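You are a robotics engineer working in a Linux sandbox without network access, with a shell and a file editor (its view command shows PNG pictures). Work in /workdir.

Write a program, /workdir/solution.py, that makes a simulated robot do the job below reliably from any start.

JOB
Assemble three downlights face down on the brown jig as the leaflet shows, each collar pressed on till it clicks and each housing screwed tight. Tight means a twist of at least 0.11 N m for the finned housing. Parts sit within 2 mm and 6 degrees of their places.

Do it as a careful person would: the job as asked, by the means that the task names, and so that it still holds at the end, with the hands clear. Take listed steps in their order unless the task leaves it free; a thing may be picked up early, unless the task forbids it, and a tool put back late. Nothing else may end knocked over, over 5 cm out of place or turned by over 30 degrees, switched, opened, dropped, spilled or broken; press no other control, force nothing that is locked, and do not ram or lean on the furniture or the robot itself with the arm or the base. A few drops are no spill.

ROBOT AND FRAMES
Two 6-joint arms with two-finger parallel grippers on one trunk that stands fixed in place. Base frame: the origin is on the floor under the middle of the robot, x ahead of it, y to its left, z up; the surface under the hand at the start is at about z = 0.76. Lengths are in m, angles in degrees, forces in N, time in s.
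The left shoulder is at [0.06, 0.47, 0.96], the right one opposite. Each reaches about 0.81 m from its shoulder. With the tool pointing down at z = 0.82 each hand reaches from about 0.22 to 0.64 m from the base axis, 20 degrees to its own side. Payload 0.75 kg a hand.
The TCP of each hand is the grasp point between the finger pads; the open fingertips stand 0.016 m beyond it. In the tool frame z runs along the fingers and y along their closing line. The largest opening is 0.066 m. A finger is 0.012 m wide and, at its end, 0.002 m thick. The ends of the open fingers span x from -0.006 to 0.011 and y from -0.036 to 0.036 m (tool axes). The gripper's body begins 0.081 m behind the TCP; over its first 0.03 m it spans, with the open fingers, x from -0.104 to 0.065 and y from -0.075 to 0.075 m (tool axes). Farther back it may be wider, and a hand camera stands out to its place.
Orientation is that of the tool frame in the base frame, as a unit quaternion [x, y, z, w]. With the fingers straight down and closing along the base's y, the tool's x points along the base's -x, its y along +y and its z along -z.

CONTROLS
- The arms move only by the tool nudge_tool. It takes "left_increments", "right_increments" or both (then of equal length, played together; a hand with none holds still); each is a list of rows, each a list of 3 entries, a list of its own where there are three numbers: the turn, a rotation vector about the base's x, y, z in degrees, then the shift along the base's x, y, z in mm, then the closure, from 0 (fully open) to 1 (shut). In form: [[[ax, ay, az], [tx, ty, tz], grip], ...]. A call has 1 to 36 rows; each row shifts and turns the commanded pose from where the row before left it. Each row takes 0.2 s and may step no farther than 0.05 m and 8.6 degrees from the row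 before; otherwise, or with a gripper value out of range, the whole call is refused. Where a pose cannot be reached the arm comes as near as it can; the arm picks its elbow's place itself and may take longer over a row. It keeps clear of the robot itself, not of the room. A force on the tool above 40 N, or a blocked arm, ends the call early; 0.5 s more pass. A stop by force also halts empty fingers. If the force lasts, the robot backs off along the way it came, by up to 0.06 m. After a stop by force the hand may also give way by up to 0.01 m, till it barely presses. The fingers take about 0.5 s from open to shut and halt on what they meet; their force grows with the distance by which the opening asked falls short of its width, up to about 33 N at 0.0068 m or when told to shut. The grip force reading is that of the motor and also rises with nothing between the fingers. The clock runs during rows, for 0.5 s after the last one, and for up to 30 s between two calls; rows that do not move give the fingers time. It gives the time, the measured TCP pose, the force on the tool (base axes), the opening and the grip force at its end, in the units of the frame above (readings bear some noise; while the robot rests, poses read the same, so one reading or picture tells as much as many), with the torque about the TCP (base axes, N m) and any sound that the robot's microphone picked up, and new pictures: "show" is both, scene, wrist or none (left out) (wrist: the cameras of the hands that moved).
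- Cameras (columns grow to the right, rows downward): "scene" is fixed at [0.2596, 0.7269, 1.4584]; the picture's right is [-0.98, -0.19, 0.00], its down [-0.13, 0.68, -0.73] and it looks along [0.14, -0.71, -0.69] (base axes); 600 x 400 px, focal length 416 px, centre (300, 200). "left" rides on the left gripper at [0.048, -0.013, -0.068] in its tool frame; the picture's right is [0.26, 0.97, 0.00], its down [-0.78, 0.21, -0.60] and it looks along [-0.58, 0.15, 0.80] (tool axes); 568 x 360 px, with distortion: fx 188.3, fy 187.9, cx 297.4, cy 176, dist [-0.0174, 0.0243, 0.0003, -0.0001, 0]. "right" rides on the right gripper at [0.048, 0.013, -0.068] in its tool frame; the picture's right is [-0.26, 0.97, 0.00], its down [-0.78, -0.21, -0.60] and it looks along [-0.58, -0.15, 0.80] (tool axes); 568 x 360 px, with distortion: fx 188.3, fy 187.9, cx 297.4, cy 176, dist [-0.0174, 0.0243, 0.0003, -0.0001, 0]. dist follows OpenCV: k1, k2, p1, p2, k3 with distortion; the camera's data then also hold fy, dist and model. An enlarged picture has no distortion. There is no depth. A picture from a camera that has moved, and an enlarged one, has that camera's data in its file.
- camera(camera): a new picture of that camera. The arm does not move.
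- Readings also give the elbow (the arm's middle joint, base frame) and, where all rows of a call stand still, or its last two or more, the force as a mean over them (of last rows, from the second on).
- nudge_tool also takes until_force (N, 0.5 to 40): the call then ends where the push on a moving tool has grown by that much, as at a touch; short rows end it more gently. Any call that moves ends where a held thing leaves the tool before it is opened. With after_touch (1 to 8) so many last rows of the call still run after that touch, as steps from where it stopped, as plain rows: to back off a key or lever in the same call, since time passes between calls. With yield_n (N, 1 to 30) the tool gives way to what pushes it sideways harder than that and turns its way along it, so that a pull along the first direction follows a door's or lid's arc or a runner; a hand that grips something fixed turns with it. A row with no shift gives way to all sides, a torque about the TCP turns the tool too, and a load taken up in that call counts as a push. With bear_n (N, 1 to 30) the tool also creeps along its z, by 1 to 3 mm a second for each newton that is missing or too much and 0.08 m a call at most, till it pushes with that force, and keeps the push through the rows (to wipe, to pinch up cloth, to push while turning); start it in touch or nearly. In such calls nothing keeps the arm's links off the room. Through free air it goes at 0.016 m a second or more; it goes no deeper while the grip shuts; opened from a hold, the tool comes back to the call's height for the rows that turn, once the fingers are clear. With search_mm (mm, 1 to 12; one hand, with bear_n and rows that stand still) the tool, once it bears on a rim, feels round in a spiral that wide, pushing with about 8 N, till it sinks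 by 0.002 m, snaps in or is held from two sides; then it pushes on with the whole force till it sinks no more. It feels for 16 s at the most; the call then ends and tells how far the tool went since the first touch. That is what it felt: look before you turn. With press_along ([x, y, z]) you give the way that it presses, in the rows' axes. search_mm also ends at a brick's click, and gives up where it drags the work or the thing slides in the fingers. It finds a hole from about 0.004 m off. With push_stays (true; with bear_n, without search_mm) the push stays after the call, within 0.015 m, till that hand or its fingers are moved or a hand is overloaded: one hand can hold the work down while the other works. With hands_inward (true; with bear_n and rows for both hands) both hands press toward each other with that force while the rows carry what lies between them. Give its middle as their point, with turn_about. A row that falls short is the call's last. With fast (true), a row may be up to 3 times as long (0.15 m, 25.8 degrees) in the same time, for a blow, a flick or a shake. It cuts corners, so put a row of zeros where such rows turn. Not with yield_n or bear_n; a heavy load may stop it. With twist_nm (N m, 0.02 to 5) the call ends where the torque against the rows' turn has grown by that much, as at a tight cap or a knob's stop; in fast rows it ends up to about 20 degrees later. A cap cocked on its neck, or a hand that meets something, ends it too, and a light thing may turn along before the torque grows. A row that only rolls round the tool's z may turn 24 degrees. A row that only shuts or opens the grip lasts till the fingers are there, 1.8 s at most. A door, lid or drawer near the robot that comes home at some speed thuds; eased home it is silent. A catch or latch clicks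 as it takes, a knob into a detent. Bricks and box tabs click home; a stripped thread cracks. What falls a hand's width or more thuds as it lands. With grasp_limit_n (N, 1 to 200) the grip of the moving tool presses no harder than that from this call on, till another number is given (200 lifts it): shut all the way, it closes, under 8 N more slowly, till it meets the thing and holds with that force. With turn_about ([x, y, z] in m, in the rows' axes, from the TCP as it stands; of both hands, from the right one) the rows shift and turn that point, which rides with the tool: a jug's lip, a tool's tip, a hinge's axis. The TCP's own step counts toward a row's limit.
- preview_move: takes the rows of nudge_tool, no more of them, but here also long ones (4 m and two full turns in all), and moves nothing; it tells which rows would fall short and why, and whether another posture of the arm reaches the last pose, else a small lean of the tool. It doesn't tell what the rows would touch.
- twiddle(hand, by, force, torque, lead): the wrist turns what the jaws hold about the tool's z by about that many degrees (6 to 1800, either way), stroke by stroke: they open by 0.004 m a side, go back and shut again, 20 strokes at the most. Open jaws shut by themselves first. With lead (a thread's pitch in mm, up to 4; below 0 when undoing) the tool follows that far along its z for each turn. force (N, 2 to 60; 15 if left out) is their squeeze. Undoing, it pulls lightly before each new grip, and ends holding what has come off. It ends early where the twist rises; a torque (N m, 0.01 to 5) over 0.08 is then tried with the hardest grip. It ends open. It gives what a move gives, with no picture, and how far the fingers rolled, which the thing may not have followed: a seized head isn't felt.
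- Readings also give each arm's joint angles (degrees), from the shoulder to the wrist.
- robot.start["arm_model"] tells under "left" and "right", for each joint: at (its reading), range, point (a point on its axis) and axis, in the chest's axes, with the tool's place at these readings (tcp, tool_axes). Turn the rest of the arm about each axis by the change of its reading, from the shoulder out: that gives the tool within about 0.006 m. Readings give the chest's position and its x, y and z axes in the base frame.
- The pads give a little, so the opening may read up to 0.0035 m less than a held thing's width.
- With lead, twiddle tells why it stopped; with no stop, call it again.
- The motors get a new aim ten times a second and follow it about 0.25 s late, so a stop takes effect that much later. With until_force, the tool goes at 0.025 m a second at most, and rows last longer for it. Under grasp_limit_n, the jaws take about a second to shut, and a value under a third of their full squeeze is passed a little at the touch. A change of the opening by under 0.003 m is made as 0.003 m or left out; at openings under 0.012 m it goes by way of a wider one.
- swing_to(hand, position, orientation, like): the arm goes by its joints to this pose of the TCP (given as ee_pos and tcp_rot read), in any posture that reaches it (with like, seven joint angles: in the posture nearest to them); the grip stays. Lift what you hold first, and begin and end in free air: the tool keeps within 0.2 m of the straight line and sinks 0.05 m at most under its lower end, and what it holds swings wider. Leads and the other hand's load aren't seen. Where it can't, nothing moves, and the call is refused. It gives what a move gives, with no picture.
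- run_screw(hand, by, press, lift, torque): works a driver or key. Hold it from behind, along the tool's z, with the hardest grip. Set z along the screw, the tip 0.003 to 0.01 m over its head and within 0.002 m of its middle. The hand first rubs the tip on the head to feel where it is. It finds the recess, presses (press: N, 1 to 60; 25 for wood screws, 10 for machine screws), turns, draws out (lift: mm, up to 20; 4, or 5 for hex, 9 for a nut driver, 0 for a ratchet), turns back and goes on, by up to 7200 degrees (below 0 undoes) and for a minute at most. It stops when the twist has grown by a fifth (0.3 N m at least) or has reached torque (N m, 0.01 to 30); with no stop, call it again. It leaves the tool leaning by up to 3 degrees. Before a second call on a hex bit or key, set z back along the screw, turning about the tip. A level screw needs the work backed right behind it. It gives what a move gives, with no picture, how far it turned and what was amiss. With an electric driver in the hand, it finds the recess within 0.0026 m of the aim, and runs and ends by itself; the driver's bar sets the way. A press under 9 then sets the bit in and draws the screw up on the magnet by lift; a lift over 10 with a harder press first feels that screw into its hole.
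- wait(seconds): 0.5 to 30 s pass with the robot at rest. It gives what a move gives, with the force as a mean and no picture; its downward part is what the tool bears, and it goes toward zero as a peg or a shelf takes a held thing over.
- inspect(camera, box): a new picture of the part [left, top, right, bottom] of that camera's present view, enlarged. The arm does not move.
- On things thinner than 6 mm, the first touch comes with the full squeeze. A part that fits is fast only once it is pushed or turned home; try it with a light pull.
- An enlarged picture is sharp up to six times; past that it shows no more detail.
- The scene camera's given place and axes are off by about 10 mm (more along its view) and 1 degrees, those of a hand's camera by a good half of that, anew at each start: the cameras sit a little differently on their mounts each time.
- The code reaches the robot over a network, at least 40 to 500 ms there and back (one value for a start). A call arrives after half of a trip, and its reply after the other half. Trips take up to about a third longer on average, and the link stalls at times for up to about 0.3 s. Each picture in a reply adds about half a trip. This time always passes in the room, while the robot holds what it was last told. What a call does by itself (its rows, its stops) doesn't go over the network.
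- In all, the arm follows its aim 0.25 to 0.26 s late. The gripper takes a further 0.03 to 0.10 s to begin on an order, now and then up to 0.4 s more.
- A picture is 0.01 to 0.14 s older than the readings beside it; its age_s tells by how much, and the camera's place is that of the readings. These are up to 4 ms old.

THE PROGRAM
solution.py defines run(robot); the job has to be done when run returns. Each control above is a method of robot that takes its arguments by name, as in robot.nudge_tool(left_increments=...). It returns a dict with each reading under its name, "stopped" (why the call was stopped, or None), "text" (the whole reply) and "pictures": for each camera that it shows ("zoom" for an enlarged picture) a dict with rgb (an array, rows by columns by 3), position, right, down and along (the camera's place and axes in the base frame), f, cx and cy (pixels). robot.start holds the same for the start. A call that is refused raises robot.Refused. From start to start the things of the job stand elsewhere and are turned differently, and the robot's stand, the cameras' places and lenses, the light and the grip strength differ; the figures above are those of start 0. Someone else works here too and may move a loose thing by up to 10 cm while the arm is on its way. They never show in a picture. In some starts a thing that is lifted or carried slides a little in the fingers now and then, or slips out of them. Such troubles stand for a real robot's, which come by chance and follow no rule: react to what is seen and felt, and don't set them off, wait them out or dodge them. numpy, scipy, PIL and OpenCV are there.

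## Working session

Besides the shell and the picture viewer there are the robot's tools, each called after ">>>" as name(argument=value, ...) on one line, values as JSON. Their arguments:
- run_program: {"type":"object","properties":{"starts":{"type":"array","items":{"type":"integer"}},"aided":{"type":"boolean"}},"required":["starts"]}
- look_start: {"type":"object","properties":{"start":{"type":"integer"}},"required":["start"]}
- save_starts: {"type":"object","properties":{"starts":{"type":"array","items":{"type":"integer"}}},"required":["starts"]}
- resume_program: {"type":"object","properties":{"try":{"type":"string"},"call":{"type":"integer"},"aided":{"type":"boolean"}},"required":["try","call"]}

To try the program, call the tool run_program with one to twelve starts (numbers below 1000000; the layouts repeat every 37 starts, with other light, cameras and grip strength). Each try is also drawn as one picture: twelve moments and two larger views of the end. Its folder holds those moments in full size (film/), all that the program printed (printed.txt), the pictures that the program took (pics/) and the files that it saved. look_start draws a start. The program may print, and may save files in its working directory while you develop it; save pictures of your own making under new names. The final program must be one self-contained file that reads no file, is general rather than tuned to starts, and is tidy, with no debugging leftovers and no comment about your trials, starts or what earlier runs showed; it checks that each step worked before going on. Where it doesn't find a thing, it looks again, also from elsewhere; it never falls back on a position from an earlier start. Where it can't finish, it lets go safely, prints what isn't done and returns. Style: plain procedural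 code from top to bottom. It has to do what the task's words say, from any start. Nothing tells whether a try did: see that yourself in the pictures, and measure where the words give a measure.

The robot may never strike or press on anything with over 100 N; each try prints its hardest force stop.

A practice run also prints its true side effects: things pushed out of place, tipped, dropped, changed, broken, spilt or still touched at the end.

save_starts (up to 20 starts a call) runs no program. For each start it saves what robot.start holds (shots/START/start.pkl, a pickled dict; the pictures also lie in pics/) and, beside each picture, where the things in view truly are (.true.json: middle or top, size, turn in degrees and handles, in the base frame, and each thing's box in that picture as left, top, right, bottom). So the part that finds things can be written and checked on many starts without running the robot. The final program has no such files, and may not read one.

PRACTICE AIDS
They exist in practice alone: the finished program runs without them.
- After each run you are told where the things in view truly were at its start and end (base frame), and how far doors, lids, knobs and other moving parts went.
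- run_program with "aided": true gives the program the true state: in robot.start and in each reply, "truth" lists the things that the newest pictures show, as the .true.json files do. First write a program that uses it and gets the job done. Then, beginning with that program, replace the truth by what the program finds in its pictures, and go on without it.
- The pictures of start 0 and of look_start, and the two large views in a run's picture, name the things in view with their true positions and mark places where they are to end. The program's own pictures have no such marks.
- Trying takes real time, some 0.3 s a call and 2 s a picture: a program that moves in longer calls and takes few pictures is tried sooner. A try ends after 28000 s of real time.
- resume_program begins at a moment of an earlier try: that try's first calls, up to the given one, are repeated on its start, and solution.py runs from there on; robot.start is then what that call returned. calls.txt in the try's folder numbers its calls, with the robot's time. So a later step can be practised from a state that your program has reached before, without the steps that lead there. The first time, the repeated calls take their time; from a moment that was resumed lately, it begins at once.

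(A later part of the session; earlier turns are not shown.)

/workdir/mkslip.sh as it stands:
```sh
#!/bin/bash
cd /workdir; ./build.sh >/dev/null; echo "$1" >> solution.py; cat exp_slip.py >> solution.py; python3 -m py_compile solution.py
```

```bash
cd /workdir && cat src/h_handle.py
```

```text
# ---------------------------------------------------------------- taking parts and setting them down

LYING = np.array([3 * MM, 3 * MM, 1.5 * MM, 0.6 * DEG, 0.6 * DEG, 4 * DEG])
FIXED = np.array([1.8 * MM, 1.8 * MM, 1.5 * MM, 0.5 * DEG, 0.5 * DEG, 2 * DEG])
HELD = np.array([1.5 * MM, 1.5 * MM, 1.5 * MM, 2 * DEG, 2 * DEG, 3 * DEG])
LOOSE = np.array([5 * MM, 5 * MM, 5 * MM, 10 * DEG, 10 * DEG, 10 * DEG])


def outline(kind, pose, margin):
    """Points around a part, this many mm clear of it."""
    radius = max(SHAPES[kind]['radius'], np.abs(SHAPES[kind]['points'][:, :2]).max()) / MM + margin
    return apply(pose, np.vstack([circle(radius, z, count=12)[0] for z in (0, SHAPES[kind]['top'] / MM)]))


def station_outline(world, station):
    return outline('ring', seat_pose(world, 'ring', station), 3)


def attitudes(kind, pose, most):
    """The pose tipped about its grip in all directions by up to so much, and a housing also turned by part of a fin."""
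    grip = frame(PARTS[kind]['hold'] * MM * UP) if kind in PARTS else np.eye(4)
    tilts = [tilt for tilt in shift_grid(most / DEG, most / DEG, 8) / MM * DEG if np.linalg.norm(tilt) <= most]
    spins = np.arange(-11.25, 11, 2.25 if len(tilts) == 1 else 5.625) * DEG if kind == 'housing' else [0]
    return [pose @ grip @ frame(turn=tilt) @ frame(turn=spin * UP) @ inverse(grip) for tilt in tilts for spin in spins]


def is_edge_on(view, shape, pose):
    """Whether the eye is so nearly level with a part's top that any straight edge would bear out its rims."""
    return unit(apply(inverse(pose), view['camera'][:3, 3]) - shape['top'] * UP)[2] < np.sin(13 * DEG)


def locate(view, kind, guess, slack, others=()):
    """Searches a view for a part in the neighbourhood of a guess, and fits its pose."""
    shape, camera, reach = SHAPES[kind], view['camera'], 3 * slack[0] / MM
    pixel = np.linalg.norm(guess[:3, 3] - camera[:3, 3]) / view['f'] / MM
    blur = max(1.4, reach / pixel / 22)
    rough = {**view, 'directions': edge_directions(smooth(view['rgb'], blur), 0.14 / blur)}
    layers = np.array([shift_grid(reach, reach, 1.4 * blur * pixel) + [0, 0, depth * reach * MM]
                       for depth in (-0.6, -0.3, 0, 0.3, 0.6)]) @ camera[:3, :3].T
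    doubt, starts = 0.01 * ((layers / slack[:3]) ** 2).sum(2), []
    for pose in attitudes(kind, guess, 2.5 * slack[3]):
        scores = match(rough, shape, pose, layers.reshape(-1, 3), others)[0].reshape(doubt.shape) - doubt
        scores -= 0.3 * is_edge_on(view, shape, pose)
        starts += [(row.max(), pose, shifts[row.argmax()]) for row, shifts in zip(scores, layers)]
    fits = [refine(view, shape, pose, slack, (3 * blur, 2 * blur, 4, 2.5, 1.5), others, shifted(pose, shift))
            for _, pose, shift in sorted(starts, key=lambda start: -start[0])[:6]]
    fit = max(fits, key=lambda fit: fit['share'] - 0.01 * np.sum(((fit['pose'] - guess)[:3, 3] / slack[:3]) ** 2))
    if slack[0] < 7 * MM: LOG.append(('locate', TAG[0], kind, view, guess, slack, [p for _, p in others], fit))  #dev
    if slack[0] < 7 * MM: print('    ', TAG[0], 'LOOSE' * (slack is LOOSE), kind, round(fit['share'], 2), difference(fit['pose'], guess) / np.repeat([MM, DEG], 3))  #dev
    return fit


def sight(world, view, kind, guess, slack):
    """Fits a part's pose in a view, and tells whether it is found and whether it is clear to see.

    A part that isn't plainly where it should be is sought more widely. A poor view is noted, to be avoided.
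    """
    fit, plain = locate(view, kind, guess, slack), PARTS[kind]['plain']
    if fit['share'] < plain:
        wide = locate(view, kind, guess, LOOSE)
        if wide['share'] > max(fit['share'] + 0.12, plain - 0.06) and not is_edge_on(view, SHAPES[kind], wide['pose']):
            fit = wide
    fit['found'], fit['clear'] = fit['share'] > plain - 0.22, fit['share'] > plain - 0.1
    if fit['found'] and kind == 'ring':
        fit['pose'] = turned_to_ears([view], fit['pose'], 0.5 * DEG, 0)
    if not fit['clear']:
        print('   POOR view', kind, round(fit['share'], 2))  #dev
        world['poor views'].append((kind, guess[:3, 3], view['camera'][:3, 3]))
    return fit


def lose(part):
    part['last seen'], part['pose'] = part['pose'][:3, 3], None


def clearance(kind):
    """The shift that takes the open fingers from around a part to well above it."""
    return (SHAPES[kind]['top'] + (14 - PARTS[kind]['hold']) * MM) * UP


def rise_clear(robot, arm, kind):
    move(robot, arm, within_reach(arm, shifted(tool_pose(arm), clearance(kind))), pace=0.012)


def let_go(robot, arm):
    """Takes the push off what is held, opens the fingers and lifts them clear."""
    part = arm['load']
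    relax(robot, arm)
    part['pose'], arm['load'] = levelled(tool_pose(arm) @ arm['held']), None
    set_fingers(robot, arm, grip_opening(part['kind']) - 2 * MM)
    rise_clear(robot, arm, part['kind'])


def is_gripped(arm, kind):
    return abs(arm['width'] / MM - PARTS[kind]['width']) < 3


def fetch(robot, world, part, carry):
    """Looks closely at a part and grips it, if it still is where the carry was planned from; tells whether it did."""
    arm, kind, planned = carry['arm'], part['kind'], part['pose']
    hold = PARTS[kind]['hold'] * MM * UP

    def above(height):
        place = apply(part['pose'], hold) - hold + height * UP
        return grip_pose(kind, place, carry['heading'], carry['lean'])

    over = SHAPES[kind]['top'] - hold[2]
    arm['opening'] = grip_opening(kind)
    travel(robot, world, arm, above(over + 0.025))
    for last in (False, True):
        TAG[0] = 'fetch'  #dev
        fit = sight(world, look_at(robot, arm, outline(kind, part['pose'], 12)), kind, part['pose'], LYING)
        if not fit['found']:
            lose(part)
            return False
        part['pose'], change = fit['pose'], difference(fit['pose'], planned)
        if np.linalg.norm(change[:2]) > 0.007 or (kind == 'ring' and abs(change[5]) > 7 * DEG):
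            return False
        if not last:
            move(robot, arm, within_reach(arm, above(over + 0.006)), pace=0.006)
    descend(robot, arm, above(0))
    set_fingers(robot, arm, (PARTS[kind]['width'] - 10) * MM)
    print('   width', arm['width'], difference(tool_pose(arm), above(0)) / np.repeat([MM, DEG], 3))  #dev
    arm['load'], arm['held'] = part, inverse(tool_pose(arm)) @ part['pose']
    gripped = is_gripped(arm, kind)
    if gripped:
        arm['held'] = shifted(arm['held'], [0, -apply(arm['held'], hold)[1], 0])
    else:
        print(f'The grip on the {kind} has missed.')
        world['poor views'].append((kind, part['pose'][:3, 3], (above(0) @ arm['mount'])[:3, 3]))
        let_go(robot, arm)
    lose(part)
    return gripped


def mark_fallen(part, place):
    """Notes that a part may lie any way up around a place, and may have knocked others."""
    part.update({'pose': None, 'last seen': place, 'fallen': True, 'mishap': True, 'guesses': 0, 'carries': 0})


def still_held(arm):
    """Whether the part is still in the fingers; if it isn't, it is marked as fallen around the hand."""
    part = arm['load']
    if part and not is_gripped(arm, part['kind']):
        mark_fallen(part, tool_pose(arm)[:3, 3])
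        arm['load'] = None
        print(f'The {part["kind"]} has slipped out of the fingers.')
        print('   lost at', arm['width'], part['last seen'], CLOCK())  #dev
    return arm['load'] is not None


def sight_held(robot, world, arm, also=np.zeros((0, 3))):
    """Looks how the part sits in the fingers, and returns the view, which also holds the given points."""
    kind = arm['load']['kind']
    view = look_at(robot, arm, np.vstack([outline(kind, tool_pose(arm) @ arm['held'], 6), also]))
    TAG[0] = 'held'  #dev
    fit = sight(world, view, kind, view['tool'] @ arm['held'], HELD)
    if fit['found']:
        arm['held'] = inverse(view['tool']) @ fit['pose']
    return view


def facing(arm, place, heading):
    """The pose of the held part that stands level at place while the tool has this heading."""
    closing = inverse(arm['held'])[:2, 1]
    return frame(place, (heading + np.pi / 2 - np.arctan2(closing[1], closing[0])) * UP)


def holding(arm, pose, height=0.0):
    """The tool pose that holds the part this high above a pose."""
    return shifted(pose @ inverse(arm['held']), height * UP)


def resting_pose(world, arm, place, heading):
    """Cost and pose of the held part at a place: level, or tipped as far as the hand needs to stay clear."""
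    kind, level, options = arm['load']['kind'], facing(arm, place, heading), []
    around = surroundings(world, kind, place)
    for tip in np.arange(-18, 19, 6) * DEG:
        turn = about_z(heading) @ about_y(tip) @ about_z(-heading)
        pose = frame(place + SHAPES[kind]['radius'] * abs(np.sin(tip)) * UP, turn @ level[:3, :3])
        options.append((pose_cost(world, arm, holding(arm, pose), *around) + HARD * abs(tip) / (4 * DEG), pose))
    return min(options, key=lambda option: option[0])


def best_spot(world, arm):
    """The roomy place and the heading that suit the present grip best; else the place that the part came from."""
    part, spots = arm['load'], []
    for place in resting_places(world, part['kind'], tool_pose(arm)[:3, 3]) + [part['last seen']]:
        for turn in np.arange(-80, 81, 10) * DEG:
            heading = bearing(arm, place) + turn
            cost = resting_pose(world, arm, place, heading)[0]
            spots.append((cost + (turn / (70 * DEG)) ** 2 + HARD * (place is part['last seen']), place, heading))
    return min(spots, key=lambda spot: spot[0])[1:]


def set_down(robot, world, arm, place, heading):
    """Puts the held part down at a place, or at a better one if that doesn't suit how it sits in the fingers."""
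    part = arm['load']

    def above(height):
        return holding(arm, resting_pose(world, arm, place, heading)[1], height)

    if resting_pose(world, arm, place, heading)[0] >= BLOCKED:
        place, heading = best_spot(world, arm)
    travel(robot, world, arm, above(0.014))
    if still_held(arm):
        sight_held(robot, world, arm)
        move(robot, arm, above(0.006), above(-0.002), pace=0.003)
    if still_held(arm) and tool_pose(arm)[2, 3] > above(0.002)[2, 3]:
        move(robot, arm, above(-0.006), pace=0.002)
    if still_held(arm):
        print('   set down', (tool_pose(arm) @ arm['held'])[:3, 3] / MM - place / MM, 'tipped', round(np.arccos((tool_pose(arm) @ arm['held'])[2, 2].clip(-1, 1)) / DEG))  #dev
        let_go(robot, arm)
        part['pose'][2, 3] = place[2]


def find_seat(world, view, kind, station, pose):
    """Where a view puts the seat of a part that now has this pose, going by the jig or by the ring on it."""
    others = {**stacked(world, station), kind: (SHAPES[kind], pose)}
    base, nominal = ('jig', station_pose(world, station)) if kind == 'ring' else ('ring', others.pop('ring')[1])
    TAG[0] = 'base'  #dev
    fit = locate(view, base, nominal, FIXED, list(others.values()))
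    return shifted(seat_pose(world, kind, station), (fit['pose'] - nominal)[:3, 3] * (fit['share'] > 0.35))


def sight_seat(robot, world, arm, station, heading):
    """Looks at the held part and at the station; returns the seated pose for a tool of about this heading."""
    kind = arm['load']['kind']
    view = sight_held(robot, world, arm, station_outline(world, station))
    return turned_for(arm, find_seat(world, view, kind, station, view['tool'] @ arm['held']), heading)


def turned_for(arm, seat, heading):
    """A seat, turned as far as the held part allows to suit a tool of this heading."""
    free = facing(arm, seat[:3, 3], heading)
    if arm['load']['kind'] != 'ring':
        return free
    return free @ frame(turn=wrap(heading_of(seat) - heading_of(free), np.pi) * UP)


def standing_off(kind, pose, seat):
    """How high the highest point of a part's foot stands above its seat."""
    return pose[2, 3] - seat[2, 3] + SHAPES[kind]['radius'] * np.linalg.norm(pose[:2, 2])


def can_hold(arm, pose):
    """Whether the arm can bring the part to a pose, as it sits in the fingers."""
    return np.isfinite(strain(arm, holding(arm, pose)))


def insert(robot, world, carry, station):
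    """Brings the held part onto its seat at a station; tells whether it got there.

    It is not lowered if something has held the hand back on its way over the station.
    """
    arm, heading = carry['arm'], carry['end heading']
    kind = arm['load']['kind']
    free, correction = PARTS[kind]['free'] * MM, np.zeros(3)
    seat = turned_for(arm, seat_pose(world, kind, station), heading)
    if not can_hold(arm, seat):
        return False
    hover = 0.06 if kind == 'housing' else free + 0.016
    goal = within_reach(arm, holding(arm, seat, hover))
    travel(robot, world, arm, goal)
    print('   hover', (tool_pose(arm) - goal)[:3, 3] / MM)  #dev
    if not still_held(arm) or np.linalg.norm((tool_pose(arm) - goal)[:2, 3]) > 0.012:
        return False
    seat = sight_seat(robot, world, arm, station, heading)
    move(robot, arm, *(within_reach(arm, holding(arm, seat, up)) for up in (hover - 0.008, free + 0.005)), pace=0.005)
    for _ in range(5):
        if not still_held(arm):
            break
        goal = shifted(sight_seat(robot, world, arm, station, heading), correction)
        if not can_hold(arm, goal):
            break
        print('   aim', (tool_pose(arm) @ arm['held'] - goal)[:3, 3] / MM)  #dev
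        move(robot, arm, holding(arm, goal, free), holding(arm, goal, -0.002), pace=0.002)
        if not still_held(arm):
            break
        seat = sight_seat(robot, world, arm, station, heading)
        pose = tool_pose(arm) @ arm['held']
        miss = (seat - pose)[:3, 3]
        print('   down', -miss / MM, 'off', round(standing_off(kind, pose, seat) / MM, 1), TRUTH(seat))  #dev
        if standing_off(kind, pose, seat) < 1.8 * MM:
            return True
        correction += 0.5 * np.clip(miss, -3 * MM, 3 * MM) * [1, 1, np.linalg.norm(miss[:2]) < MM]
        move(robot, arm, shifted(tool_pose(arm), max(free + 0.006 + miss[2], 0.005) * UP), pace=0.005)
    return False


def sight_placed(robot, world, arm, part, station):
    """Looks at a part that stands free at a station, if need be from other sides, till it is clear to see.

    Returns its pose, or None, and its seat as the best view has it.
    """
    kind, fits = part['kind'], []
    over = part['pose'][:3, 3] + clearance(kind)
    for again in (False, True, True, True):
        if again:
            travel(robot, world, arm, grip_pose(kind, over, *best_grip(grip_costs(world, arm, kind, over, care=0.4))))
        view = look_at(robot, arm, np.vstack([outline(kind, part['pose'], 8), station_outline(world, station)]))
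        seat = find_seat(world, view, kind, station, part['pose'])
        TAG[0] = 'after'  #dev
        guess = shifted(part['pose'], (seat - seat_pose(world, kind, station))[:3, 3])
        fits.append({**sight(world, view, kind, guess, HELD), 'seat': seat})
        if fits[-1]['clear']:
            break
    fit = max(fits, key=lambda fit: fit['share'])
    if fit['found']: print('   after', (fit['pose'] - fit['seat'])[:3, 3] / MM, 'off', round(standing_off(kind, fit['pose'], fit['seat']) / MM, 1), TRUTH(seat))  #dev
    return fit['pose'] if fit['found'] else None, fit['seat']


def check_seat(robot, world, arm, part, station):
    """Looks whether a part that stands free at a station sits on its seat, and notes where it is."""
    kind, place = part['kind'], seat_pose(world, part['kind'], station)[:3, 3]
    part['pose'], part['station'] = frame(place, part['pose'][:3, :3]), None
    pose, seat = sight_placed(robot, world, arm, part, station)
    if pose is None:
        lose(part)
        return False
    aligned = kind != 'ring' or abs(wrap(heading_of(pose) - heading_of(seat), np.pi)) < 5 * DEG
    centred = np.linalg.norm((pose - seat)[:2, 3]) < 2 * MM
    seated = aligned and centred and -2.5 * MM < standing_off(kind, pose, seat) < 1.6 * MM
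    part['pose'], part['station'] = (frame(place, heading_of(pose) * UP), station) if seated else (pose, None)
    return seated


def press_home(robot, world, part):
    """Presses a collar down with a fingertip on either side of its nub; tells whether it clicked.

    A leaning hand's tips slide ahead as the wrist gives under the push, so they set down short of the middle.
    """
    place, station = part['pose'][:3, 3], part['station']
    arm, costs = take_best_arm(robot, world, 'led', place + COLLAR_SHOULDER * UP)
    heading, lean = best_grip(costs)
    axes = leaning(heading, lean)
    touch = axes @ [PAD_EDGE if lean else 0.003, 0, FINGERTIP] + axes[:, 2] * [0.019, 0.019, 0]
    for force in (20, 24, 28):
        travel(robot, world, arm, frame(place + (COLLAR_SHOULDER + 0.025) * UP - touch, axes))
        set_fingers(robot, arm, grip_opening('collar'))
        view = look_at(robot, arm, np.vstack([outline('collar', part['pose'], 5), station_outline(world, station)]))
        top = find_seat(world, view, 'collar', station, part['pose'])[:3, 3] + COLLAR_SHOULDER * UP
        arm['opening'] = 0.023
        move(robot, arm, frame(top + 0.008 * UP - touch, axes), pace=0.005)
        move(robot, arm, frame(top - 0.002 * UP - touch, axes), pace=0.003)
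        print('   touch', (tool_pose(arm)[:3, 3] + touch - top) / MM, arm['name'], lean / DEG)  #dev
        reply = drive(robot, arm, [arm['aim']] * 10, bear_n=force, press_along=[0, 0, -1])
        print('   press', force, (tool_pose(arm)[:3, 3] + touch - top) / MM, reply[arm['name'] + '_contact_force'])  #dev
        move(robot, arm, shifted(tool_pose(arm), 0.022 * UP), pace=0.008)
        if 'snap' in reply['text'] or 'click' in reply['text']:
            return True
    return False


def plan_strokes(world, part):
    """The arm, lean and headings from first to last that turn a housing farthest without strain."""
    best = {'merit': -np.inf}
    for arm in world['arms'].values():
        costs = grip_costs(world, arm, 'housing', part['pose'][:3, 3])
        for column, lean in enumerate(LEANS):
            for first in range(len(HEADINGS)):
                for count in range(1, 13):
                    merit = 14 * np.log(count) - costs[first - np.arange(count + 1), column].max()
                    if merit > best['merit']:
                        best = {'merit': merit, 'arm': arm, 'lean': lean, 'first': HEADINGS[first],
                                'stroke': count * 10 * DEG}
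    return best


def turn_housing(robot, world, plan, part, most):
    """Turns a housing stroke by stroke, clockwise by at most this angle or back by a negative one.

    Returns how far it went, and whether it stopped there against the twist in two strokes running.
    """
    arm, way = plan['arm'], np.sign(most)
    first = plan['first'] if way > 0 else plan['first'] - plan['stroke']

    def arc(start, end, step):
        shares = np.linspace(0, 1, 2 + int(abs(end - start) / step))[1:]
        return [grip_pose('housing', place, start + (end - start) * share, plan['lean']) for share in shares]

    arm['opening'] = OPEN
    travel(robot, world, arm, shifted(grip_pose('housing', part['pose'][:3, 3], first, plan['lean']), 0.035 * UP))
    view = look_at(robot, arm, outline('housing', part['pose'], 8))
    place = locate(view, 'housing', part['pose'], LYING)['pose'][:3, 3]
    height, total, stops = place[2], 0.0, 0
    move(robot, arm, grip_pose('housing', place, first, plan['lean']), pace=0.008)
    while stops < 2 and abs(total) < abs(most):
        set_fingers(robot, arm, 0.04)
        before = tool_pose(arm)
        reply = follow(robot, arm, arc(first, first - way * plan['stroke'], 5 * DEG), twist_nm=TWIST[way])
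        turn = -difference(tool_pose(arm), before)[5]
        print('   stroke', round(turn / DEG), round(total / DEG), arm['width'], reply[arm['name'] + '_ft_torque'], reply[arm['name'] + '_contact_force'], TRUTH(part['pose']))  #dev
        total, stops = total + turn, stops + 1 if reply['stopped'] else 0
        place[2] = height - np.clip(total / (2 * np.pi) * THREAD, -SCREW_TRAVEL, SCREW_TRAVEL)
        relax(robot, arm)
        set_fingers(robot, arm, OPEN)
        follow(robot, arm, arc(first - turn, first, 7 * DEG))
    rise_clear(robot, arm, 'housing')
    part['pose'] = levelled(frame(place, part['pose'][:3, :3]))
    return total, stops == 2


def screw_tight(robot, world, part):
    """Screws a housing down till it is tight, and tells whether it is. One that binds on the way is undone."""
    plan = plan_strokes(world, part)
    print('   strokes', plan['arm']['name'], plan['lean'] / DEG, plan['first'] / DEG, plan['stroke'] / DEG)  #dev
    take_arm(robot, world, plan['arm']['side'])
    turned_by, tight = turn_housing(robot, world, plan, part, 1500 * DEG)
    pose, seat = sight_placed(robot, world, plan['arm'], part, part['station'])
    print('   tight', tight, round(turned_by / DEG))  #dev
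    if tight and pose is not None and pose[2, 3] < seat[2, 3] - SCREW_TRAVEL + 1.5 * MM:
        return True
    turn_housing(robot, world, plan, part, -abs(turned_by) - 90 * DEG)
    return False
```

```bash
cd /workdir && cat src/g_plan.py src/d_arm.py
```

```text
# ---------------------------------------------------------------- keeping clear and choosing grips

HEADINGS = np.arange(-180, 180, 10) * DEG
LEANS = np.array([0, 8, 15, 21, 27, 32, 36, 40, 43, 46, 50, 54]) * DEG
HARD, BLOCKED = 14, 100  # costs of a grip that is better avoided, and of one that touches something
PAD_EDGE = 7.8 * MM
STAND_FRONT, STAND_TOP = 0.19, 0.83


def box_points(xs, ys, zs):
    return np.stack(np.meshgrid(xs, ys, zs), -1).reshape(-1, 3) * MM


BODY = np.vstack([box_points(np.linspace(-107, 68, 7), np.linspace(-78, 78, 7), [-78]),
                  box_points([27, 48], np.linspace(-38, 38, 5), [-58]),
                  box_points([62], np.linspace(-38, 38, 5), [-68]),
                  box_points([-107, 68], [-78, 0, 78], [-125]), box_points([-55, 55], [-55, 55], [-170, -220])])


def finger_points(opening):
    """Points along the edges of both fingers, in the tool frame."""
    shares = np.array([0, 0.08, 0.17, 0.28, 0.4, 0.55, 0.75, 1, 1.3])[:, None, None]
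    corners = [finger_corners(opening, side) for side in (-1, 1)]
    return np.vstack([(block[:4] + shares * (block[4:] - block[:4])).reshape(-1, 3) for block in corners])


def posts(world, apart_from=None):
    """Upright cylinders (x, y, top, radius) for the parts, pins and bosses, without those around a given axis."""
    pins = [(x, y, PIN_TOP, 3.5) for x, y in PINS] + [(0, 0, BOSS[1], BOSS[0] + 1)]
    things = [(station_pose(world, k), pins) for k in (-1, 0, 1)]
    for part in world['parts']:
        if part['pose'] is not None:
            shape = SHAPES[part['kind']]
            things.append((part['pose'], [(0, 0, 3, 35.5), (0, 0, 13, 24.7), (-38.5, 0, 11, 6.5), (38.5, 0, 11, 6.5)]
                           if part['kind'] == 'ring' else [(0, 0, shape['top'] / MM, shape['radius'] / MM)]))
    rows = np.vstack([np.c_[apply(pose, np.array(own)[:, :3] * MM), np.array(own)[:, 3] * MM] for pose, own in things])
    return rows if apart_from is None else rows[np.linalg.norm(rows[:, :2] - apart_from[:2], axis=1) > 0.005]


def gaps(world, cylinders, points):
    """The least distance of the points from each of the cylinders, from the jig's board and from the leaflet."""
    aside = np.linalg.norm(points[:, None, :2] - cylinders[:, :2], axis=2) - cylinders[:, 3]
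    x, y, z = (points - world['jig'][:3, 3]).T / MM
    board = np.max([JIG_NEAR - x, x - JIG_FAR, np.abs(y) - JIG_END, z - JIG_TOP], 0).min() * MM
    x, y, z = apply(inverse(world['leaflet']), points).T / MM
    in_front = z * np.cos(LEAFLET_SLOPE) - x * np.sin(LEAFLET_SLOPE)
    sheet = (np.max([in_front, np.abs(y) - LEAFLET_HALF, z - LEAFLET_TOP], 0).min() - 4) * MM
    return np.r_[np.maximum(aside, points[:, 2:] - cylinders[:, 2]).min(0), board, sheet]


def stand_gap(arm, pose, hand):
    """How far the hand's points stay from the zone around the robot's own stand, where the arm stops short."""
    x, _, z = apply(command_for(arm, joints_for(arm, pose)), hand).T
    return np.maximum(x - STAND_FRONT, z - STAND_TOP).min()


def grip_opening(kind):
    return min(OPEN, (PARTS[kind]['width'] + 11) * MM)


def grip_pose(kind, place, heading, lean):
    """The tool pose that holds a part of this kind standing at place."""
    axes, pad = leaning(heading, lean), (3 + 6 * abs(np.sin(lean))) * MM
    height = PARTS[kind]['hold'] * MM + (PAD_EDGE - pad) * np.sin(lean)
    return frame(place + height * UP - axes @ [pad, 0, FINGERTIP], axes)


def surroundings(world, kind, place):
    """The points of a hand that is opened for a part of this kind, and the cylinders around the part's place."""
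    cylinders = posts(world, apart_from=place)
    near = np.linalg.norm(cylinders[:, :2] - place[:2], axis=1) < 0.22
    return np.vstack([BODY, finger_points(grip_opening(kind))]), cylinders[near]


def pose_cost(world, arm, pose, hand, cylinders):
    """How awkward a tool pose is for the arm's joints and among the things around; infinite beyond reach."""
    cost = strain(arm, pose)
    if not np.isfinite(cost):
        return cost
    points = apply(pose, hand)
    room = np.r_[gaps(world, cylinders, points), points[:len(BODY), 2].min() - TABLE] / MM
    crowding = (np.clip(9 - room, 0, 12) / 3) ** 2 + HARD * (room < 1) + BLOCKED * (room < -1.5)
    return cost + crowding.sum() + HARD * np.clip(1 - stand_gap(arm, pose, hand) / 0.006, 0, 2)


def grip_costs(world, arm, kind, place, care=1.0, leans=LEANS):
    """For each heading and lean, how awkward it is to hold a part at this place; infinite beyond reach.

    The more care the work there takes, the more a lean counts. So does a side from which it was hard to see.
    """
    costs, around = np.full((len(HEADINGS), len(leans)), np.inf), surroundings(world, kind, place)
    poor = [unit(eye - spot) for seen, spot, eye in world['poor views']
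            if seen == kind and np.linalg.norm((spot - place)[:2]) < 0.02]
    for (row, column), _ in np.ndenumerate(costs):
        turn, lean = wrap(HEADINGS[row] - bearing(arm, place)), leans[column]
        if abs(turn) <= (88 if lean >= 0 else 112) * DEG:
            pose = grip_pose(kind, place, HEADINGS[row], lean)
            side = unit((pose @ arm['mount'])[:3, 3] - place)
            unclear = sum(7 * np.exp(-(np.linalg.norm(side - other) / 0.3) ** 2) for other in poor)
            costs[row, column] = (pose_cost(world, arm, pose, *around) + unclear
                                  + care * (lean / (18 * DEG)) ** 2 + (turn / (70 * DEG)) ** 2)
    return costs


def best_grip(costs):
    """The cheapest heading and lean."""
    row, column = np.unravel_index(costs.argmin(), costs.shape)
    return HEADINGS[row], LEANS[column]


def take_best_arm(robot, world, kind, place):
    """The arm that best gets at a part in this place, with the other one out of its way, and its grip costs."""
    costs = {side: grip_costs(world, arm, kind, place) for side, arm in world['arms'].items()}
    side = min(costs, key=lambda side: costs[side].min())
    return take_arm(robot, world, side), costs[side]


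def best_carry(arm, taking, leaving, turn=None, leans=LEANS):
    """The cheapest way for an arm to take and leave a part at one lean, given both places' grip costs.

    A ring has to be turned by a given angle on the way, give or take half a turn.
    """
    total = taking[:, None] + leaving[None]
    if turn is not None:
        total[np.abs(wrap(HEADINGS[None] - HEADINGS[:, None] - turn, np.pi)) > 5.1 * DEG] = np.inf
    first, last, column = np.unravel_index(total.argmin(), total.shape)
    return {'cost': total.min(), 'arm': arm, 'heading': HEADINGS[first], 'end heading': HEADINGS[last],
            'lean': leans[column]}


def resting_places(world, kind, origin):
    """Some roomy places on the near half of the table for a part that is taken from origin."""
    near = world['jig'][0, 3] - 0.21
    places = np.array([(x, y, TABLE) for x in np.arange(near, 0.47, 0.015) for y in np.arange(-0.2, 0.21, 0.015)])
    cylinders = posts(world, apart_from=origin)
    cylinders[:, 2] = np.inf
    room = np.array([gaps(world, cylinders, place[None]).min() for place in places])
    merit = np.minimum(room, 0.09) - 0.15 * np.abs(places[:, 1]) - 0.15 * places[:, 0]
    chosen = []
    for k in np.argsort(-merit):
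        if (room[k] > SHAPES[kind]['radius'] + 0.016 and len(chosen) < 7
                and all(np.linalg.norm(places[k] - other) > 0.05 for other in chosen + [origin])):
            chosen.append(places[k])
    return chosen


def plan_carry(world, part, station=None):
    """The next carry for a part: to a station, or to a place on the table from where it can go on.

    Without a station it is only to be set aside.
    """
    kind, arms = part['kind'], list(world['arms'].values())
    taking = [grip_costs(world, arm, kind, part['pose'][:3, 3]) for arm in arms]
    carries, detour = [{'cost': np.inf}], 4 + 2 * part['carries']
    if station is not None:
        seat = seat_pose(world, kind, station)
        seating = [grip_costs(world, arm, kind, seat[:3, 3], PARTS[kind]['care']) for arm in arms]
        turn = heading_of(seat) - heading_of(part['pose']) if kind == 'ring' else None
        carries = [{**best_carry(*way, turn), 'place': None} for way in zip(arms, taking, seating)]
        if min(carry['cost'] for carry in carries) < np.min(taking) + np.min(seating) + detour:
            return min(carries, key=lambda carry: carry['cost'])
    for place in resting_places(world, kind, part['pose'][:3, 3]):
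        resting = [grip_costs(world, arm, kind, place, care=0.5) for arm in arms]
        onward = 0 if station is None else min(best_carry(*way)['cost'] for way in zip(arms, resting, seating))
        for arm, take, leave in zip(arms, taking, resting):
            carry = best_carry(arm, take, leave)
            carries.append({**carry, 'cost': carry['cost'] + onward + detour, 'place': place})
    return min(carries, key=lambda carry: carry['cost'])


def loose_parts(world):
    return [part for part in world['parts'] if part['station'] is None and part['pose'] is not None]


def awkwardness(world, part):
    """The cost of the best grip on a part where it lies."""
    return min(grip_costs(world, arm, part['kind'], part['pose'][:3, 3]).min() for arm in world['arms'].values())


def worst_neighbour(world, part):
    """The loose part, if there is one, that makes it hard to grip this one."""
    worst, best = None, awkwardness(world, part) - 4
    for other in loose_parts(world) if best + 4 > HARD else []:
        if other is not part and np.linalg.norm(other['pose'][:3, 3] - part['pose'][:3, 3]) < 0.2:
            cost = awkwardness({**world, 'parts': [one for one in world['parts'] if one is not other]}, part)
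            if cost < best and awkwardness(world, other) < BLOCKED:
                worst, best = other, cost
    return worst


def underside(kind):
    """Points under a held part; the lower, the farther it can slide in the fingers and still be held."""
    reach = 46 if kind == 'ring' else SHAPES[kind]['radius'] / MM
    depth = min(0, PARTS[kind]['hold'] + 9 - SHAPES[kind]['top'] / MM)
    return np.vstack([circle(reach, depth, count=16)[0], circle(reach / 2, depth, count=6)[0]])


def raised(arm, pose, level):
    return within_reach(arm, shifted(pose, max(0.0, level - pose[2, 3]) * UP))


def crossing(world, arm, hand, start, goal):
    """The ends of the lowest way from above start to above goal on which the hand's points stay clear."""
    cylinders = posts(world)
    for level in TABLE + np.arange(0.025 if arm['load'] else 0.095, 0.24, 0.01):
        ends = [raised(arm, pose, level) for pose in (start, goal)]
        way = [apply(pose, hand) for pose in ramp(arm, *ends, 0.015)]
        if all(min(gaps(world, cylinders, points).min(), points[:, 2].min() - TABLE) > 0.012 for points in way):
            break
    return ends


def low_leg(world, arm, hand, start, goal):
    """The ends of the stretch toward goal that is free just over the table; none if it is short."""
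    cylinders = posts(world)
    first = last = raised(arm, start, start[2, 3] + TABLE + 0.016 - apply(start, hand)[:, 2].min())
    for pose in ramp(arm, first, shifted(goal, (first - goal)[2, 3] * UP), 0.01):
        points = apply(pose, hand)
        if (gaps(world, cylinders, points).min() < 0.018 or points[:, 2].min() < TABLE + 0.012
                or not np.isfinite(strain(arm, pose))):
            break
        last = pose
    return [first, last] if np.linalg.norm((last - first)[:3, 3]) > 0.03 else []


def travel(robot, world, arm, goal):
    """Lifts the hand and what it holds just clear of the things on its way, crosses over, and lowers it to goal.

    A part that has to go high is first carried low as far as it can be, so that it has less far to fall.
    """
    here, low = tool_pose(arm), []
    hand = np.vstack([BODY, finger_points(max(arm['opening'], arm['width']))])
    if arm['load']:
        hand = np.vstack([hand, apply(arm['held'], underside(arm['load']['kind']))])
    ends = crossing(world, arm, hand, here, goal)
    if arm['load'] and ends[0][2, 3] > here[2, 3] + 0.045:
        low = low_leg(world, arm, hand, here, goal)
        ends = crossing(world, arm, hand, low[-1], goal) if low else ends
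        print('   low leg', len(low) and (low[1] - low[0])[:3, 3] / MM, 'of', (goal - here)[:3, 3] / MM, 'level', (ends[0] - here)[2, 3] / MM)  #dev
    reply = move(robot, arm, *low, *ends, pace=0.03 if arm['load'] else 0.045)
    return reply if reply['stopped'] or ends[1][2, 3] < goal[2, 3] + 0.002 else move(robot, arm, goal, pace=0.015)


# ---------------------------------------------------------------- moving the arms

OPEN = 0.066
SAG = np.array([0.0, 2.3, 1.27, 3.1, 2.0, 0.0]) * DEG  # per metre of a joint's lever
PLAY = np.array([0.12, 0.33, 0.33, 0.16, 0.18, 0.15]) * DEG


def stated_camera(picture):
    """The pose that a picture states for its camera."""
    axes = np.transpose([picture['right'], picture['down'], picture['along']])
    return frame(picture['position'], Rotation.from_matrix(axes).as_matrix())


def new_arm(start, name):
    """What is known of an arm: its model, its errors and its latest state."""
    shoulder = np.round(np.add(start['arm_model'][name]['point'][1], start['chest position']), 3)
    arm = {'name': name, 'side': 1 if name == 'left' else -1, 'shoulder': shoulder, 'offsets': np.zeros(6),
           'base': np.zeros(3), 'opening': OPEN, 'load': None, 'parked': False}
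    note(arm, start)
    arm['aim'] = tool_pose(arm)
    arm['mount'] = arm['stated mount'] = inverse(tool_pose(arm)) @ stated_camera(start['pictures'][name])
    return arm


def note(arm, reply):
    """Takes in a reply's readings; the joint angles are sharpened with the finer pose reading."""
    name, flip = arm['name'], -arm['side']
    a = reply[name + '_joint angles']
    q = np.array([flip * a[0], a[1] + ELBOW_BEND, a[3] - ELBOW_BEND, flip * a[4], a[5], flip * a[6]]) * DEG
    pose, jacobian = forward(arm['shoulder'], q)
    read = frame(reply[name + '_ee_pos'], Rotation.from_quat(reply[name + '_tcp_rot']).as_matrix())
    trust = np.repeat([1e4, 1.2e3], 3)
    slopes = jacobian * trust[:, None]
    misfit = difference(read, pose) * trust
    arm['q'] = q + np.linalg.solve(slopes.T @ slopes + 1.6e3 ** 2 * np.eye(6), slopes.T @ misfit)
    arm['width'] = reply[name + '_width']


def tool_pose(arm, q=None):
    """Where the tool truly is at these joint readings (the present ones if left out)."""
    return shifted(forward(arm['shoulder'], (arm['q'] if q is None else q) + arm['offsets'])[0], arm['base'])


def joints_for(arm, pose):
    """The joint readings at which the tool truly has this pose."""
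    return backward(arm['shoulder'] + arm['base'], pose) - arm['offsets']


def command_for(arm, q, way=0):
    """The pose to command so that the joints get to q against their weight and, going this way, their friction."""
    sag = SAG * forward(arm['shoulder'], q)[1][2]
    play = PLAY + [0, 0.4 * abs(sag[1]), 0, 0, 0, 0]
    return forward(arm['shoulder'], q + sag + way * play)[0]


def play(robot, arm, commands, **options):
    """Plays commanded poses, as a rule one to a row, and returns the last reply."""
    rows = []
    for command in commands:
        step = difference(command, arm['aim'])
        pieces = 1 + int(max(np.linalg.norm(step[:3]) / 0.049, np.linalg.norm(step[3:]) / (8.5 * DEG)))
        shift, turn = np.round(step[:3] / MM / pieces, 1), np.round(step[3:] / DEG / pieces, 2)
        arm['aim'] = frame(arm['aim'][:3, 3] + pieces * shift * MM,
                           cv2.Rodrigues(pieces * turn * DEG)[0] @ arm['aim'][:3, :3])
        rows += [[turn.tolist(), shift.tolist(), float(1 - arm['opening'] / OPEN)]] * pieces
    for first in range(0, len(rows), 36):
        reply = robot.nudge_tool(**{arm['name'] + '_increments': rows[first:first + 36]}, **options)
        note(arm, reply)
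        if reply['stopped']:
            print('   STOPPED', reply['stopped'])  #dev
            break
    return reply


def relax(robot, arm):
    """Commands the arm to stay where it is without pushing; later rows build on this command."""
    command = command_for(arm, arm['q'])
    try:
        note(arm, robot.swing_to(hand=arm['name'], position=command[:3, 3].tolist(),
                                 orientation=Rotation.from_matrix(command[:3, :3]).as_quat().tolist()))
        arm['aim'] = command
    except robot.Refused:
        print('   REFUSED relax')  #dev
        play(robot, arm, [command])


def drive(robot, arm, commands, **options):
    """Plays commanded poses; where the robot has changed the command itself, it is set anew."""
    reply = play(robot, arm, commands, **options)
    if reply['stopped'] or 'bear_n' in options:
        arm['aim'] = forward(arm['shoulder'], arm['q'])[0]
        relax(robot, arm)
    return reply


def set_fingers(robot, arm, opening):
    arm['opening'] = float(np.clip(opening, 0, OPEN))
    drive(robot, arm, [arm['aim']])


def follow(robot, arm, poses, **options):
    """Takes the tool through true poses, one to a row, with the joints' sag and friction made up for."""
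    commands, way, before = [], np.zeros(6), arm['q']
    for pose in poses:
        q = joints_for(arm, pose)
        way, before = np.clip(way + (q - before) / (0.1 * DEG), -1, 1), q
        commands.append(command_for(arm, q, way))
    arm['parked'] = False
    before = arm['q']  #dev
    reply = drive(robot, arm, commands + commands[-1:], **options)
    LOG.append(('follow', arm['name'], np.array([before] + [joints_for(arm, p) for p in poses]), way, arm['q'], bool(reply['stopped']), arm['load'] and arm['load']['kind'], __import__('sys')._getframe(2).f_code.co_name, __import__('sys')._getframe(2).f_lineno))  #dev
    return reply


def bearing(arm, point):
    """Heading from the arm's shoulder to a point."""
    return np.arctan2(point[1] - arm['shoulder'][1], point[0] - arm['shoulder'][0])


def between(arm, start, end, shares):
    """Poses on the way from start to end: the wrist goes straight, and the hand turns evenly against the arm."""
    first, last = (pose[:3, 3] - HAND * pose[:3, 2] for pose in (start, end))
    axes = about_z(-bearing(arm, first)) @ start[:3, :3]
    turn = Rotation.from_matrix(axes.T @ about_z(-bearing(arm, last)) @ end[:3, :3]).as_rotvec()
    poses = []
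    for share in shares:
        wrist = first + (last - first) * share
        hand = about_z(bearing(arm, wrist)) @ axes @ cv2.Rodrigues(turn * share)[0]
        poses.append(frame(wrist + HAND * hand[:, 2], hand))
    return poses


def ramp(arm, start, end, pace):
    """Poses from start to end, easing in and out, at most pace apart."""
    poses = between(arm, start, end, np.linspace(0, 1, 5))
    steps = np.array([difference(b, a) for a, b in zip(poses, poses[1:])])
    length = 4 * max(np.linalg.norm(steps[:, :3], axis=1).max() / pace,
                     np.linalg.norm(steps[:, 3:], axis=1).max() / (7.5 * DEG))
    speeds = np.r_[0.4, np.ones(int(length)), 0.6, 0.2]
    return between(arm, start, end, np.cumsum(speeds) / speeds.sum())


def move(robot, arm, *poses, pace=0.04, **options):
    """Takes the tool to one true pose after the other."""
    legs = zip((tool_pose(arm), *poses), poses)
    return follow(robot, arm, [pose for start, end in legs for pose in ramp(arm, start, end, pace)], **options)


def descend(robot, arm, pose):
    """Lowers the tool to a pose; where it misses, it comes down anew and aims off by its miss."""
    goal = pose
    move(robot, arm, goal, pace=0.006)
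    for _ in range(4):
        miss = (pose - tool_pose(arm))[:3, 3]
        if np.linalg.norm(miss) < 2 * MM:
            break
        print('   miss', miss / MM)  #dev
        goal = shifted(goal, 0.6 * np.clip(miss, -3 * MM, 3 * MM))
        move(robot, arm, within_reach(arm, shifted(goal, 0.008 * UP)), pace=0.005)
        move(robot, arm, goal, pace=0.005)


def pointing(tip, heading, lean):
    """The tool pose that has the fingertips' middle at tip."""
    axes = leaning(heading, lean)
    return frame(tip - axes @ [0.003, 0, FINGERTIP], axes)


def strain(arm, pose):
    """A cost for coming near the ends of the joints' ranges or a straight elbow; infinite beyond them."""
    q = joints_for(arm, pose) / DEG
    if not (q[1] < 80.8 and 15 < q[2] < 158 and abs(q[3]) < 115 and 9 < q[4] < 118 and abs(q[5]) < 160):
        return np.inf
    return np.sum(np.maximum([(q[1] - 76) / 2, (42 - q[2]) / 8, (q[2] - 135) / 12, (35 - q[4]) / 10], 0) ** 2)


def within_reach(arm, pose):
    """The pose, drawn toward the shoulder as far as the arm needs it."""
    inward = about_z(bearing(arm, pose[:3, 3] - HAND * pose[:3, 2])) @ [-0.002, 0, 0]
    while joints_for(arm, pose)[2] < 16 * DEG:
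        pose = shifted(pose, inward)
    return pose


def go_high(robot, arm, pose):
    """Takes the empty hand to a pose high above the table, lifting it first if it is low."""
    here = tool_pose(arm)
    lift = [within_reach(arm, shifted(here, (0.89 - here[2, 3]) * UP))] if here[2, 3] < 0.88 else []
    move(robot, arm, *lift, within_reach(arm, pose))


def park(robot, arm):
    """Takes the hand to the front of its own shoulder, out of the other's way."""
    if not arm['parked']:
        go_high(robot, arm, pointing(arm['shoulder'] + [0.27, 0, 0.02], 0, 0))
        arm['parked'] = True


# ---------------------------------------------------------------- looking

WHOLE = (0, 0, 568, 360)


def look(robot, arm, box):
    """A picture of the hand's camera with its true pose and with the fingers masked out.

    It is taken anew while the arm is still coming to rest.
    """
    for _ in range(3):
        before = tool_pose(arm)
        picture = robot.inspect(camera=arm['name'], box=[int(edge) for edge in box])['pictures']['zoom']
        LOG.append(('look', arm['name'], backward(arm['shoulder'], stated_camera(picture) @ inverse(arm['stated mount'])), arm['q']))  #dev
        arm['q'] = backward(arm['shoulder'], stated_camera(picture) @ inverse(arm['stated mount']))
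        if np.linalg.norm((tool_pose(arm) - before)[:3, 3]) < 1.3 * MM:
            break
        print('   settling')  #dev
    rgb = np.asarray(picture['rgb'])
    view = {'rgb': rgb, 'f': picture['f'], 'centre': np.array([picture['cx'], picture['cy']]), 'q': arm['q'],
            'image': smooth(rgb, 0.8), 'directions': edge_directions(smooth(rgb, 1.4), 0.1)}
    return place_view(view, arm)


def place_view(view, arm):
    """Gives a view the poses that the arm's calibration implies, and its mask."""
    view['tool'] = tool_pose(arm, view['q'])
    view['camera'] = view['tool'] @ arm['mount']
    view['free'] = np.pad(np.ones(np.subtract(view['rgb'].shape[:2], 4), np.uint8), 2)
    for side in (-1, 1):
        pixels = project(view, apply(view['tool'], finger_corners(arm['width'], side)))[0]
        hull = cv2.convexHull(np.clip(pixels, -2e4, 2e4).astype(np.int32))
        cv2.fillConvexPoly(view['free'], hull, 0)
        cv2.polylines(view['free'], [hull], True, 0, int(3 + view['f'] / 70))
    return view


def look_at(robot, arm, points):
    """An enlarged picture that holds all of these world points."""
    whole = {'camera': tool_pose(arm) @ arm['mount'], 'f': 188.0, 'centre': np.array([297.0, 176.0])}
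    pixels = np.clip(project(whole, points)[0], 0, [568, 360])
    low, high = pixels.min(0), pixels.max(0)
    half = np.array([284, 180]) * np.clip(((high - low + 8) / [568, 360]).max(), 0.25, 1)
    middle = np.clip((low + high) / 2, half, [568, 360] - half)
    return look(robot, arm, np.r_[middle - half, middle + half])


def on_plane(view, pixels, height):
    """The world points at this height that the pixels show."""
    rays = np.c_[(pixels - view['centre']) / view['f'], np.ones(len(pixels))] @ view['camera'][:3, :3].T
    return view['camera'][:3, 3] + rays * ((height - view['camera'][2, 3]) / np.minimum(rays[:, 2:], -1e-3))
```

```bash
cd /workdir && cat exp_slip.py && ./mkslip.sh "SEED=3; KINDS=STEPS; P_TRAVEL=0.14; P_INSERT=0.07" && cat src/f_survey.py | sed -n 1,180p
```

```text
_play=play; SLIP={'rng':None,'n':0,'seen':set()}
def play(robot,arm,commands,**options):
    import sys
    if SLIP['rng'] is None: SLIP['rng']=np.random.default_rng(int(abs(robot.start['left_ee_pos'][0]*1e4+robot.start['right_ee_pos'][1]*1e5))+SEED)
    rng,part=SLIP['rng'],arm['load']; f=sys._getframe(1); names=[]
    while f: names.append(f.f_code.co_name); f=f.f_back
    if part and part['kind'] in KINDS and not part['fallen'] and id(part) not in SLIP['seen'] and len(commands)>6 and ('travel' in names or 'insert' in names) and rng.random()<(P_TRAVEL if 'travel' in names else P_INSERT):
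        k=rng.integers(2,len(commands)-2); keep=arm['opening']; SLIP['seen'].add(id(part))
        _play(robot,arm,commands[:k]); arm['opening']=min(OPEN,arm['width']+0.006)
        p=tool_pose(arm)@arm['held']
        _play(robot,arm,commands[k:k+3]); arm['opening']=keep
        reply=dict(_play(robot,arm,[arm['aim']])); reply['stopped']='let fall'
        print('The test lets fall a',part['kind'],'in','travel' if 'travel' in names else 'insert',(p[:3,3]/MM).round(),CLOCK())
        return reply
    return _play(robot,arm,commands,**options)
_make_ready=make_ready
def make_ready(robot,world,part):
    fallen=part['fallen']; ok=_make_ready(robot,world,part)
    if fallen: print('The verdict',part['kind'],'ready' if ok else 'NOT READY',part['pose'] is not None and TRUTH(part['pose']),CLOCK())
    return ok
# ---------------------------------------------------------------- finding the parts and the leaflet

SURVEY_BOX = (117, 0, 477, 228)
# A kind's edges may also be found on the kinds before it, so those are told first. With the least score.
LEAST_SCORES = {'ring': 0.57, 'housing': 0.42, 'bowl': 0.74, 'collar': 0.68, 'led': 0.76, 'lens': 0.76}
FALLEN_SCORE = 0.5


def station_pose(world, station):
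    return shifted(world['jig'], [0, station * PITCH * MM, 0])


def grounded(world, places):
    """The places at the height of the table or, where it lies under them, of the jig."""
    x, y, _ = (places - world['jig'][:3, 3]).T / MM
    on_jig = (x > JIG_NEAR) & (x < JIG_FAR) & (np.abs(y) < JIG_END)
    return np.c_[places[:, :2], TABLE + on_jig * JIG_TOP * MM]


def take_arm(robot, world, side):
    """The arm of this side, with the other one out of its way."""
    park(robot, world['arms'][-side])
    return world['arms'][side]


def viewpoint(arm, place, turn):
    """A pose high above the table from which the camera has this place in the middle of its picture."""
    heading = bearing(arm, place) / 2 + turn
    for lean in np.arange(0, 36, 5) * DEG:
        back = 0.27 * np.tan(lean + 0.2) - 0.05 - 0.06 * np.sin(lean)
        pose = pointing(place + about_z(heading) @ [-back, 0, 0.19], heading, lean)
        if np.isfinite(strain(arm, pose)):
            break
    return pose


def look_over(robot, world, places, turn=0.0):
    """Views of these places on the table, each by the arm of its side."""
    views = []
    for x, y in places:
        arm = take_arm(robot, world, 1 if y > 0 else -1)
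        if arm['opening'] < OPEN:
            set_fingers(robot, arm, OPEN)
        go_high(robot, arm, viewpoint(arm, np.array([np.clip(x, 0.26, 0.68), y, TABLE]), turn))
        views.append(look(robot, arm, SURVEY_BOX))
    return views


def table_grid(world, shift=0.0):
    """Places whose views cover the table, in a serpentine."""
    rows = world['jig'][1, 3] + (np.arange(-2.5, 3) + shift) * 0.18
    return [(x, y) for k, y in enumerate(rows) for x in (0.28, 0.41, 0.54, 0.67)[::1 if k % 2 else -1]]


def candidates(world, view, kind, heading=0.0):
    """Scores and places of whatever in a view might be a part of this kind."""
    eye, shape = view['camera'][:3, 3], SHAPES[kind]
    tiles = grounded(world, eye + shift_grid(320, 320, 40))
    tiles = tiles[(np.abs(tiles[:, 0] - 0.49) < 0.31) & (np.linalg.norm(tiles - eye, axis=1) < 0.44)]
    busy = cv2.blur((np.linalg.norm(view['directions'], axis=2) > 0.7) * view['free'].astype(np.float32), (41, 41))
    shifts, found = shift_grid(20, 20, 2), []
    for tile in tiles[sample(busy, project(view, tiles + shape['top'] * UP)[0]) > 0.03]:
        scores = match(view, shape, frame(tile, heading * UP), shifts)[0]
        if scores.max() > 0.75 * LEAST_SCORES.get(kind, FALLEN_SCORE):
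            found.append((scores.max(), tile + shifts[scores.argmax()]))
    return found


def assess(views, kind, place, heading=0.0):
    """How well the views bear out a part of this kind near a place: score, weight of the views, and place."""
    shape, shifts = SHAPES[kind], shift_grid(4, 4, 1)
    scores, weights, places = [0.0], [0.02], [place]
    for view in views:
        distance = np.linalg.norm(view['camera'][:3, 3] - place)
        top = project(view, place[None] + shape['top'] * UP)[0]
        if distance < 0.46 and sample(view['free'], top)[0]:
            agreement, seen = match(view, shape, frame(place, heading * UP), shifts)
            best = agreement.argmax()
            scores.append(agreement[best])
            weights.append(seen[best] ** 4 * (0.3 / distance) ** 3)
            places.append(place + shifts[best])
    return np.average(scores, 0, weights), sum(weights), np.average(places, 0, weights)


def turned_to_ears(views, pose, step, doubt):
    """A ring's pose, which may be so many mm off, turned in steps to where the views show its ears."""
    ears, shifts = make_shape(EARS), shift_grid(doubt, doubt, 1)
    views = [view for view in views if np.linalg.norm((view['camera'] - pose)[:3, 3]) < 0.42]
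    poses = [pose @ frame(turn=spin * UP) for spin in np.arange(-np.pi / 2, np.pi / 2, step)]
    return max(poses, key=lambda pose: sum(np.prod(match(view, ears, pose, shifts), 0).max() for view in views))


def is_vacant(world, kind, place):
    """Whether a part of this kind could lie here, given the stations and the parts that are known."""
    taken = [(station_pose(world, k), 0.03) for k in (-1, 0, 1)]
    taken += [(part['pose'], SHAPES[part['kind']]['radius']) for part in world['parts'] if part['pose'] is not None]
    return all(np.linalg.norm(pose[:2, 3] - place[:2]) > radius + SHAPES[kind]['radius'] - 0.008
               for pose, radius in taken)


def find_parts(world, views):
    """Forgets the loose parts that the views show to be gone, and finds places for the missing ones."""
    for part in world['parts']:
        if part['pose'] is not None and part['station'] is None and not part['fallen']:
            score, weight, _ = assess(views, part['kind'], part['pose'][:3, 3])
            if weight > 0.6 and score < LEAST_SCORES[part['kind']] - 0.15:
                part['pose'] = None
    for kind, least in LEAST_SCORES.items():
        missing = [part for part in world['parts']
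                   if part['kind'] == kind and part['pose'] is None and not part['fallen']]
        if not missing:
            continue
        places = []
        for _, place in sorted((one for view in views for one in candidates(world, view, kind)), key=lambda c: -c[0]):
            if is_vacant(world, kind, place) and all(np.linalg.norm(place - other) > 0.005 for other in places):
                places.append(place)
        for score, _, place in sorted((assess(views, kind, place) for place in places), key=lambda a: -a[0]):
            if missing and score > least and is_vacant(world, kind, place):
                pose = frame(place)
                missing.pop()['pose'] = turned_to_ears(views, pose, 3 * DEG, 3) if kind == 'ring' else pose
                print('found', kind, round(score, 2), place)  #dev


def find_leaflet(world, views):
    """The pose of the middle of the leaflet's foot."""
    shifts, best = shift_grid(60, 260, 3), (-1, None)
    views = [view for view in views if view['camera'][0, 3] > 0.3]
    for yaw in np.arange(-6, 7, 2) * DEG:
        guess = frame(world['jig'][:3, 3] + [0.16, 0.1, 0], yaw * UP)
        agreement, seen = np.stack([match(view, LEAFLET_SHAPE, guess, shifts) for view in views], 1)
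        scores = (agreement * (0.2 + 0.8 * seen)).sum(0) / (seen.sum(0) + 0.5)
        if scores.max() > best[0]:
            best = scores.max(), shifted(guess, shifts[scores.argmax()])
    print('leaflet', round(best[0], 2), best[1][:3, 3] - world['jig'][:3, 3])  #dev
    return best[1]


def seat_pose(world, kind, station):
    """Where a part belongs at a station, with a ring's ears along the jig."""
    return station_pose(world, station) @ frame(PARTS[kind]['seat'] * MM * UP, np.pi / 2 * UP)


def stacked(world, station):
    """The shapes and poses of the parts at a station, by their kinds."""
    return {part['kind']: (SHAPES[part['kind']], part['pose']) for part in world['parts'] if part['station'] == station}


def search_rounds(world, part):
    """Places to look at, and from which side: around where a part was last seen, then twice the whole table."""
    x, y = part['last seen'][:2]
    nearby = [(x, y), (x + 0.09, y + 0.08), (x - 0.09, y + 0.08), (x - 0.09, y - 0.08), (x + 0.09, y - 0.08)]
    return (nearby, 0), (table_grid(world, 0.3), 20 * DEG), (table_grid(world, -0.3), -20 * DEG)


def guess_seat(world, part):
    """The free seat, if there is one, that a missing part may lie on. It is offered twice at most."""
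    kind = upright(part['kind'])
    for station in (-1, 0, 1):
        seat = seat_pose(world, kind, station)
        if (part['guesses'] < 2 and kind not in stacked(world, station)
                and np.linalg.norm(seat[:2, 3] - part['last seen'][:2]) < 0.04):
            part['guesses'] += 1
            return seat
    return None


def search(robot, world, part):
    """Looks for a missing part that stands upright; tells whether it is found."""
    print(f'The {part["kind"]} is missing and is looked for.')
    for places, turn in search_rounds(world, part):
        find_parts(world, look_over(robot, world, places, turn))
        if part['pose'] is None:
            part['pose'] = guess_seat(world, part)
        if part['pose'] is not None:
            return True
    return False
```

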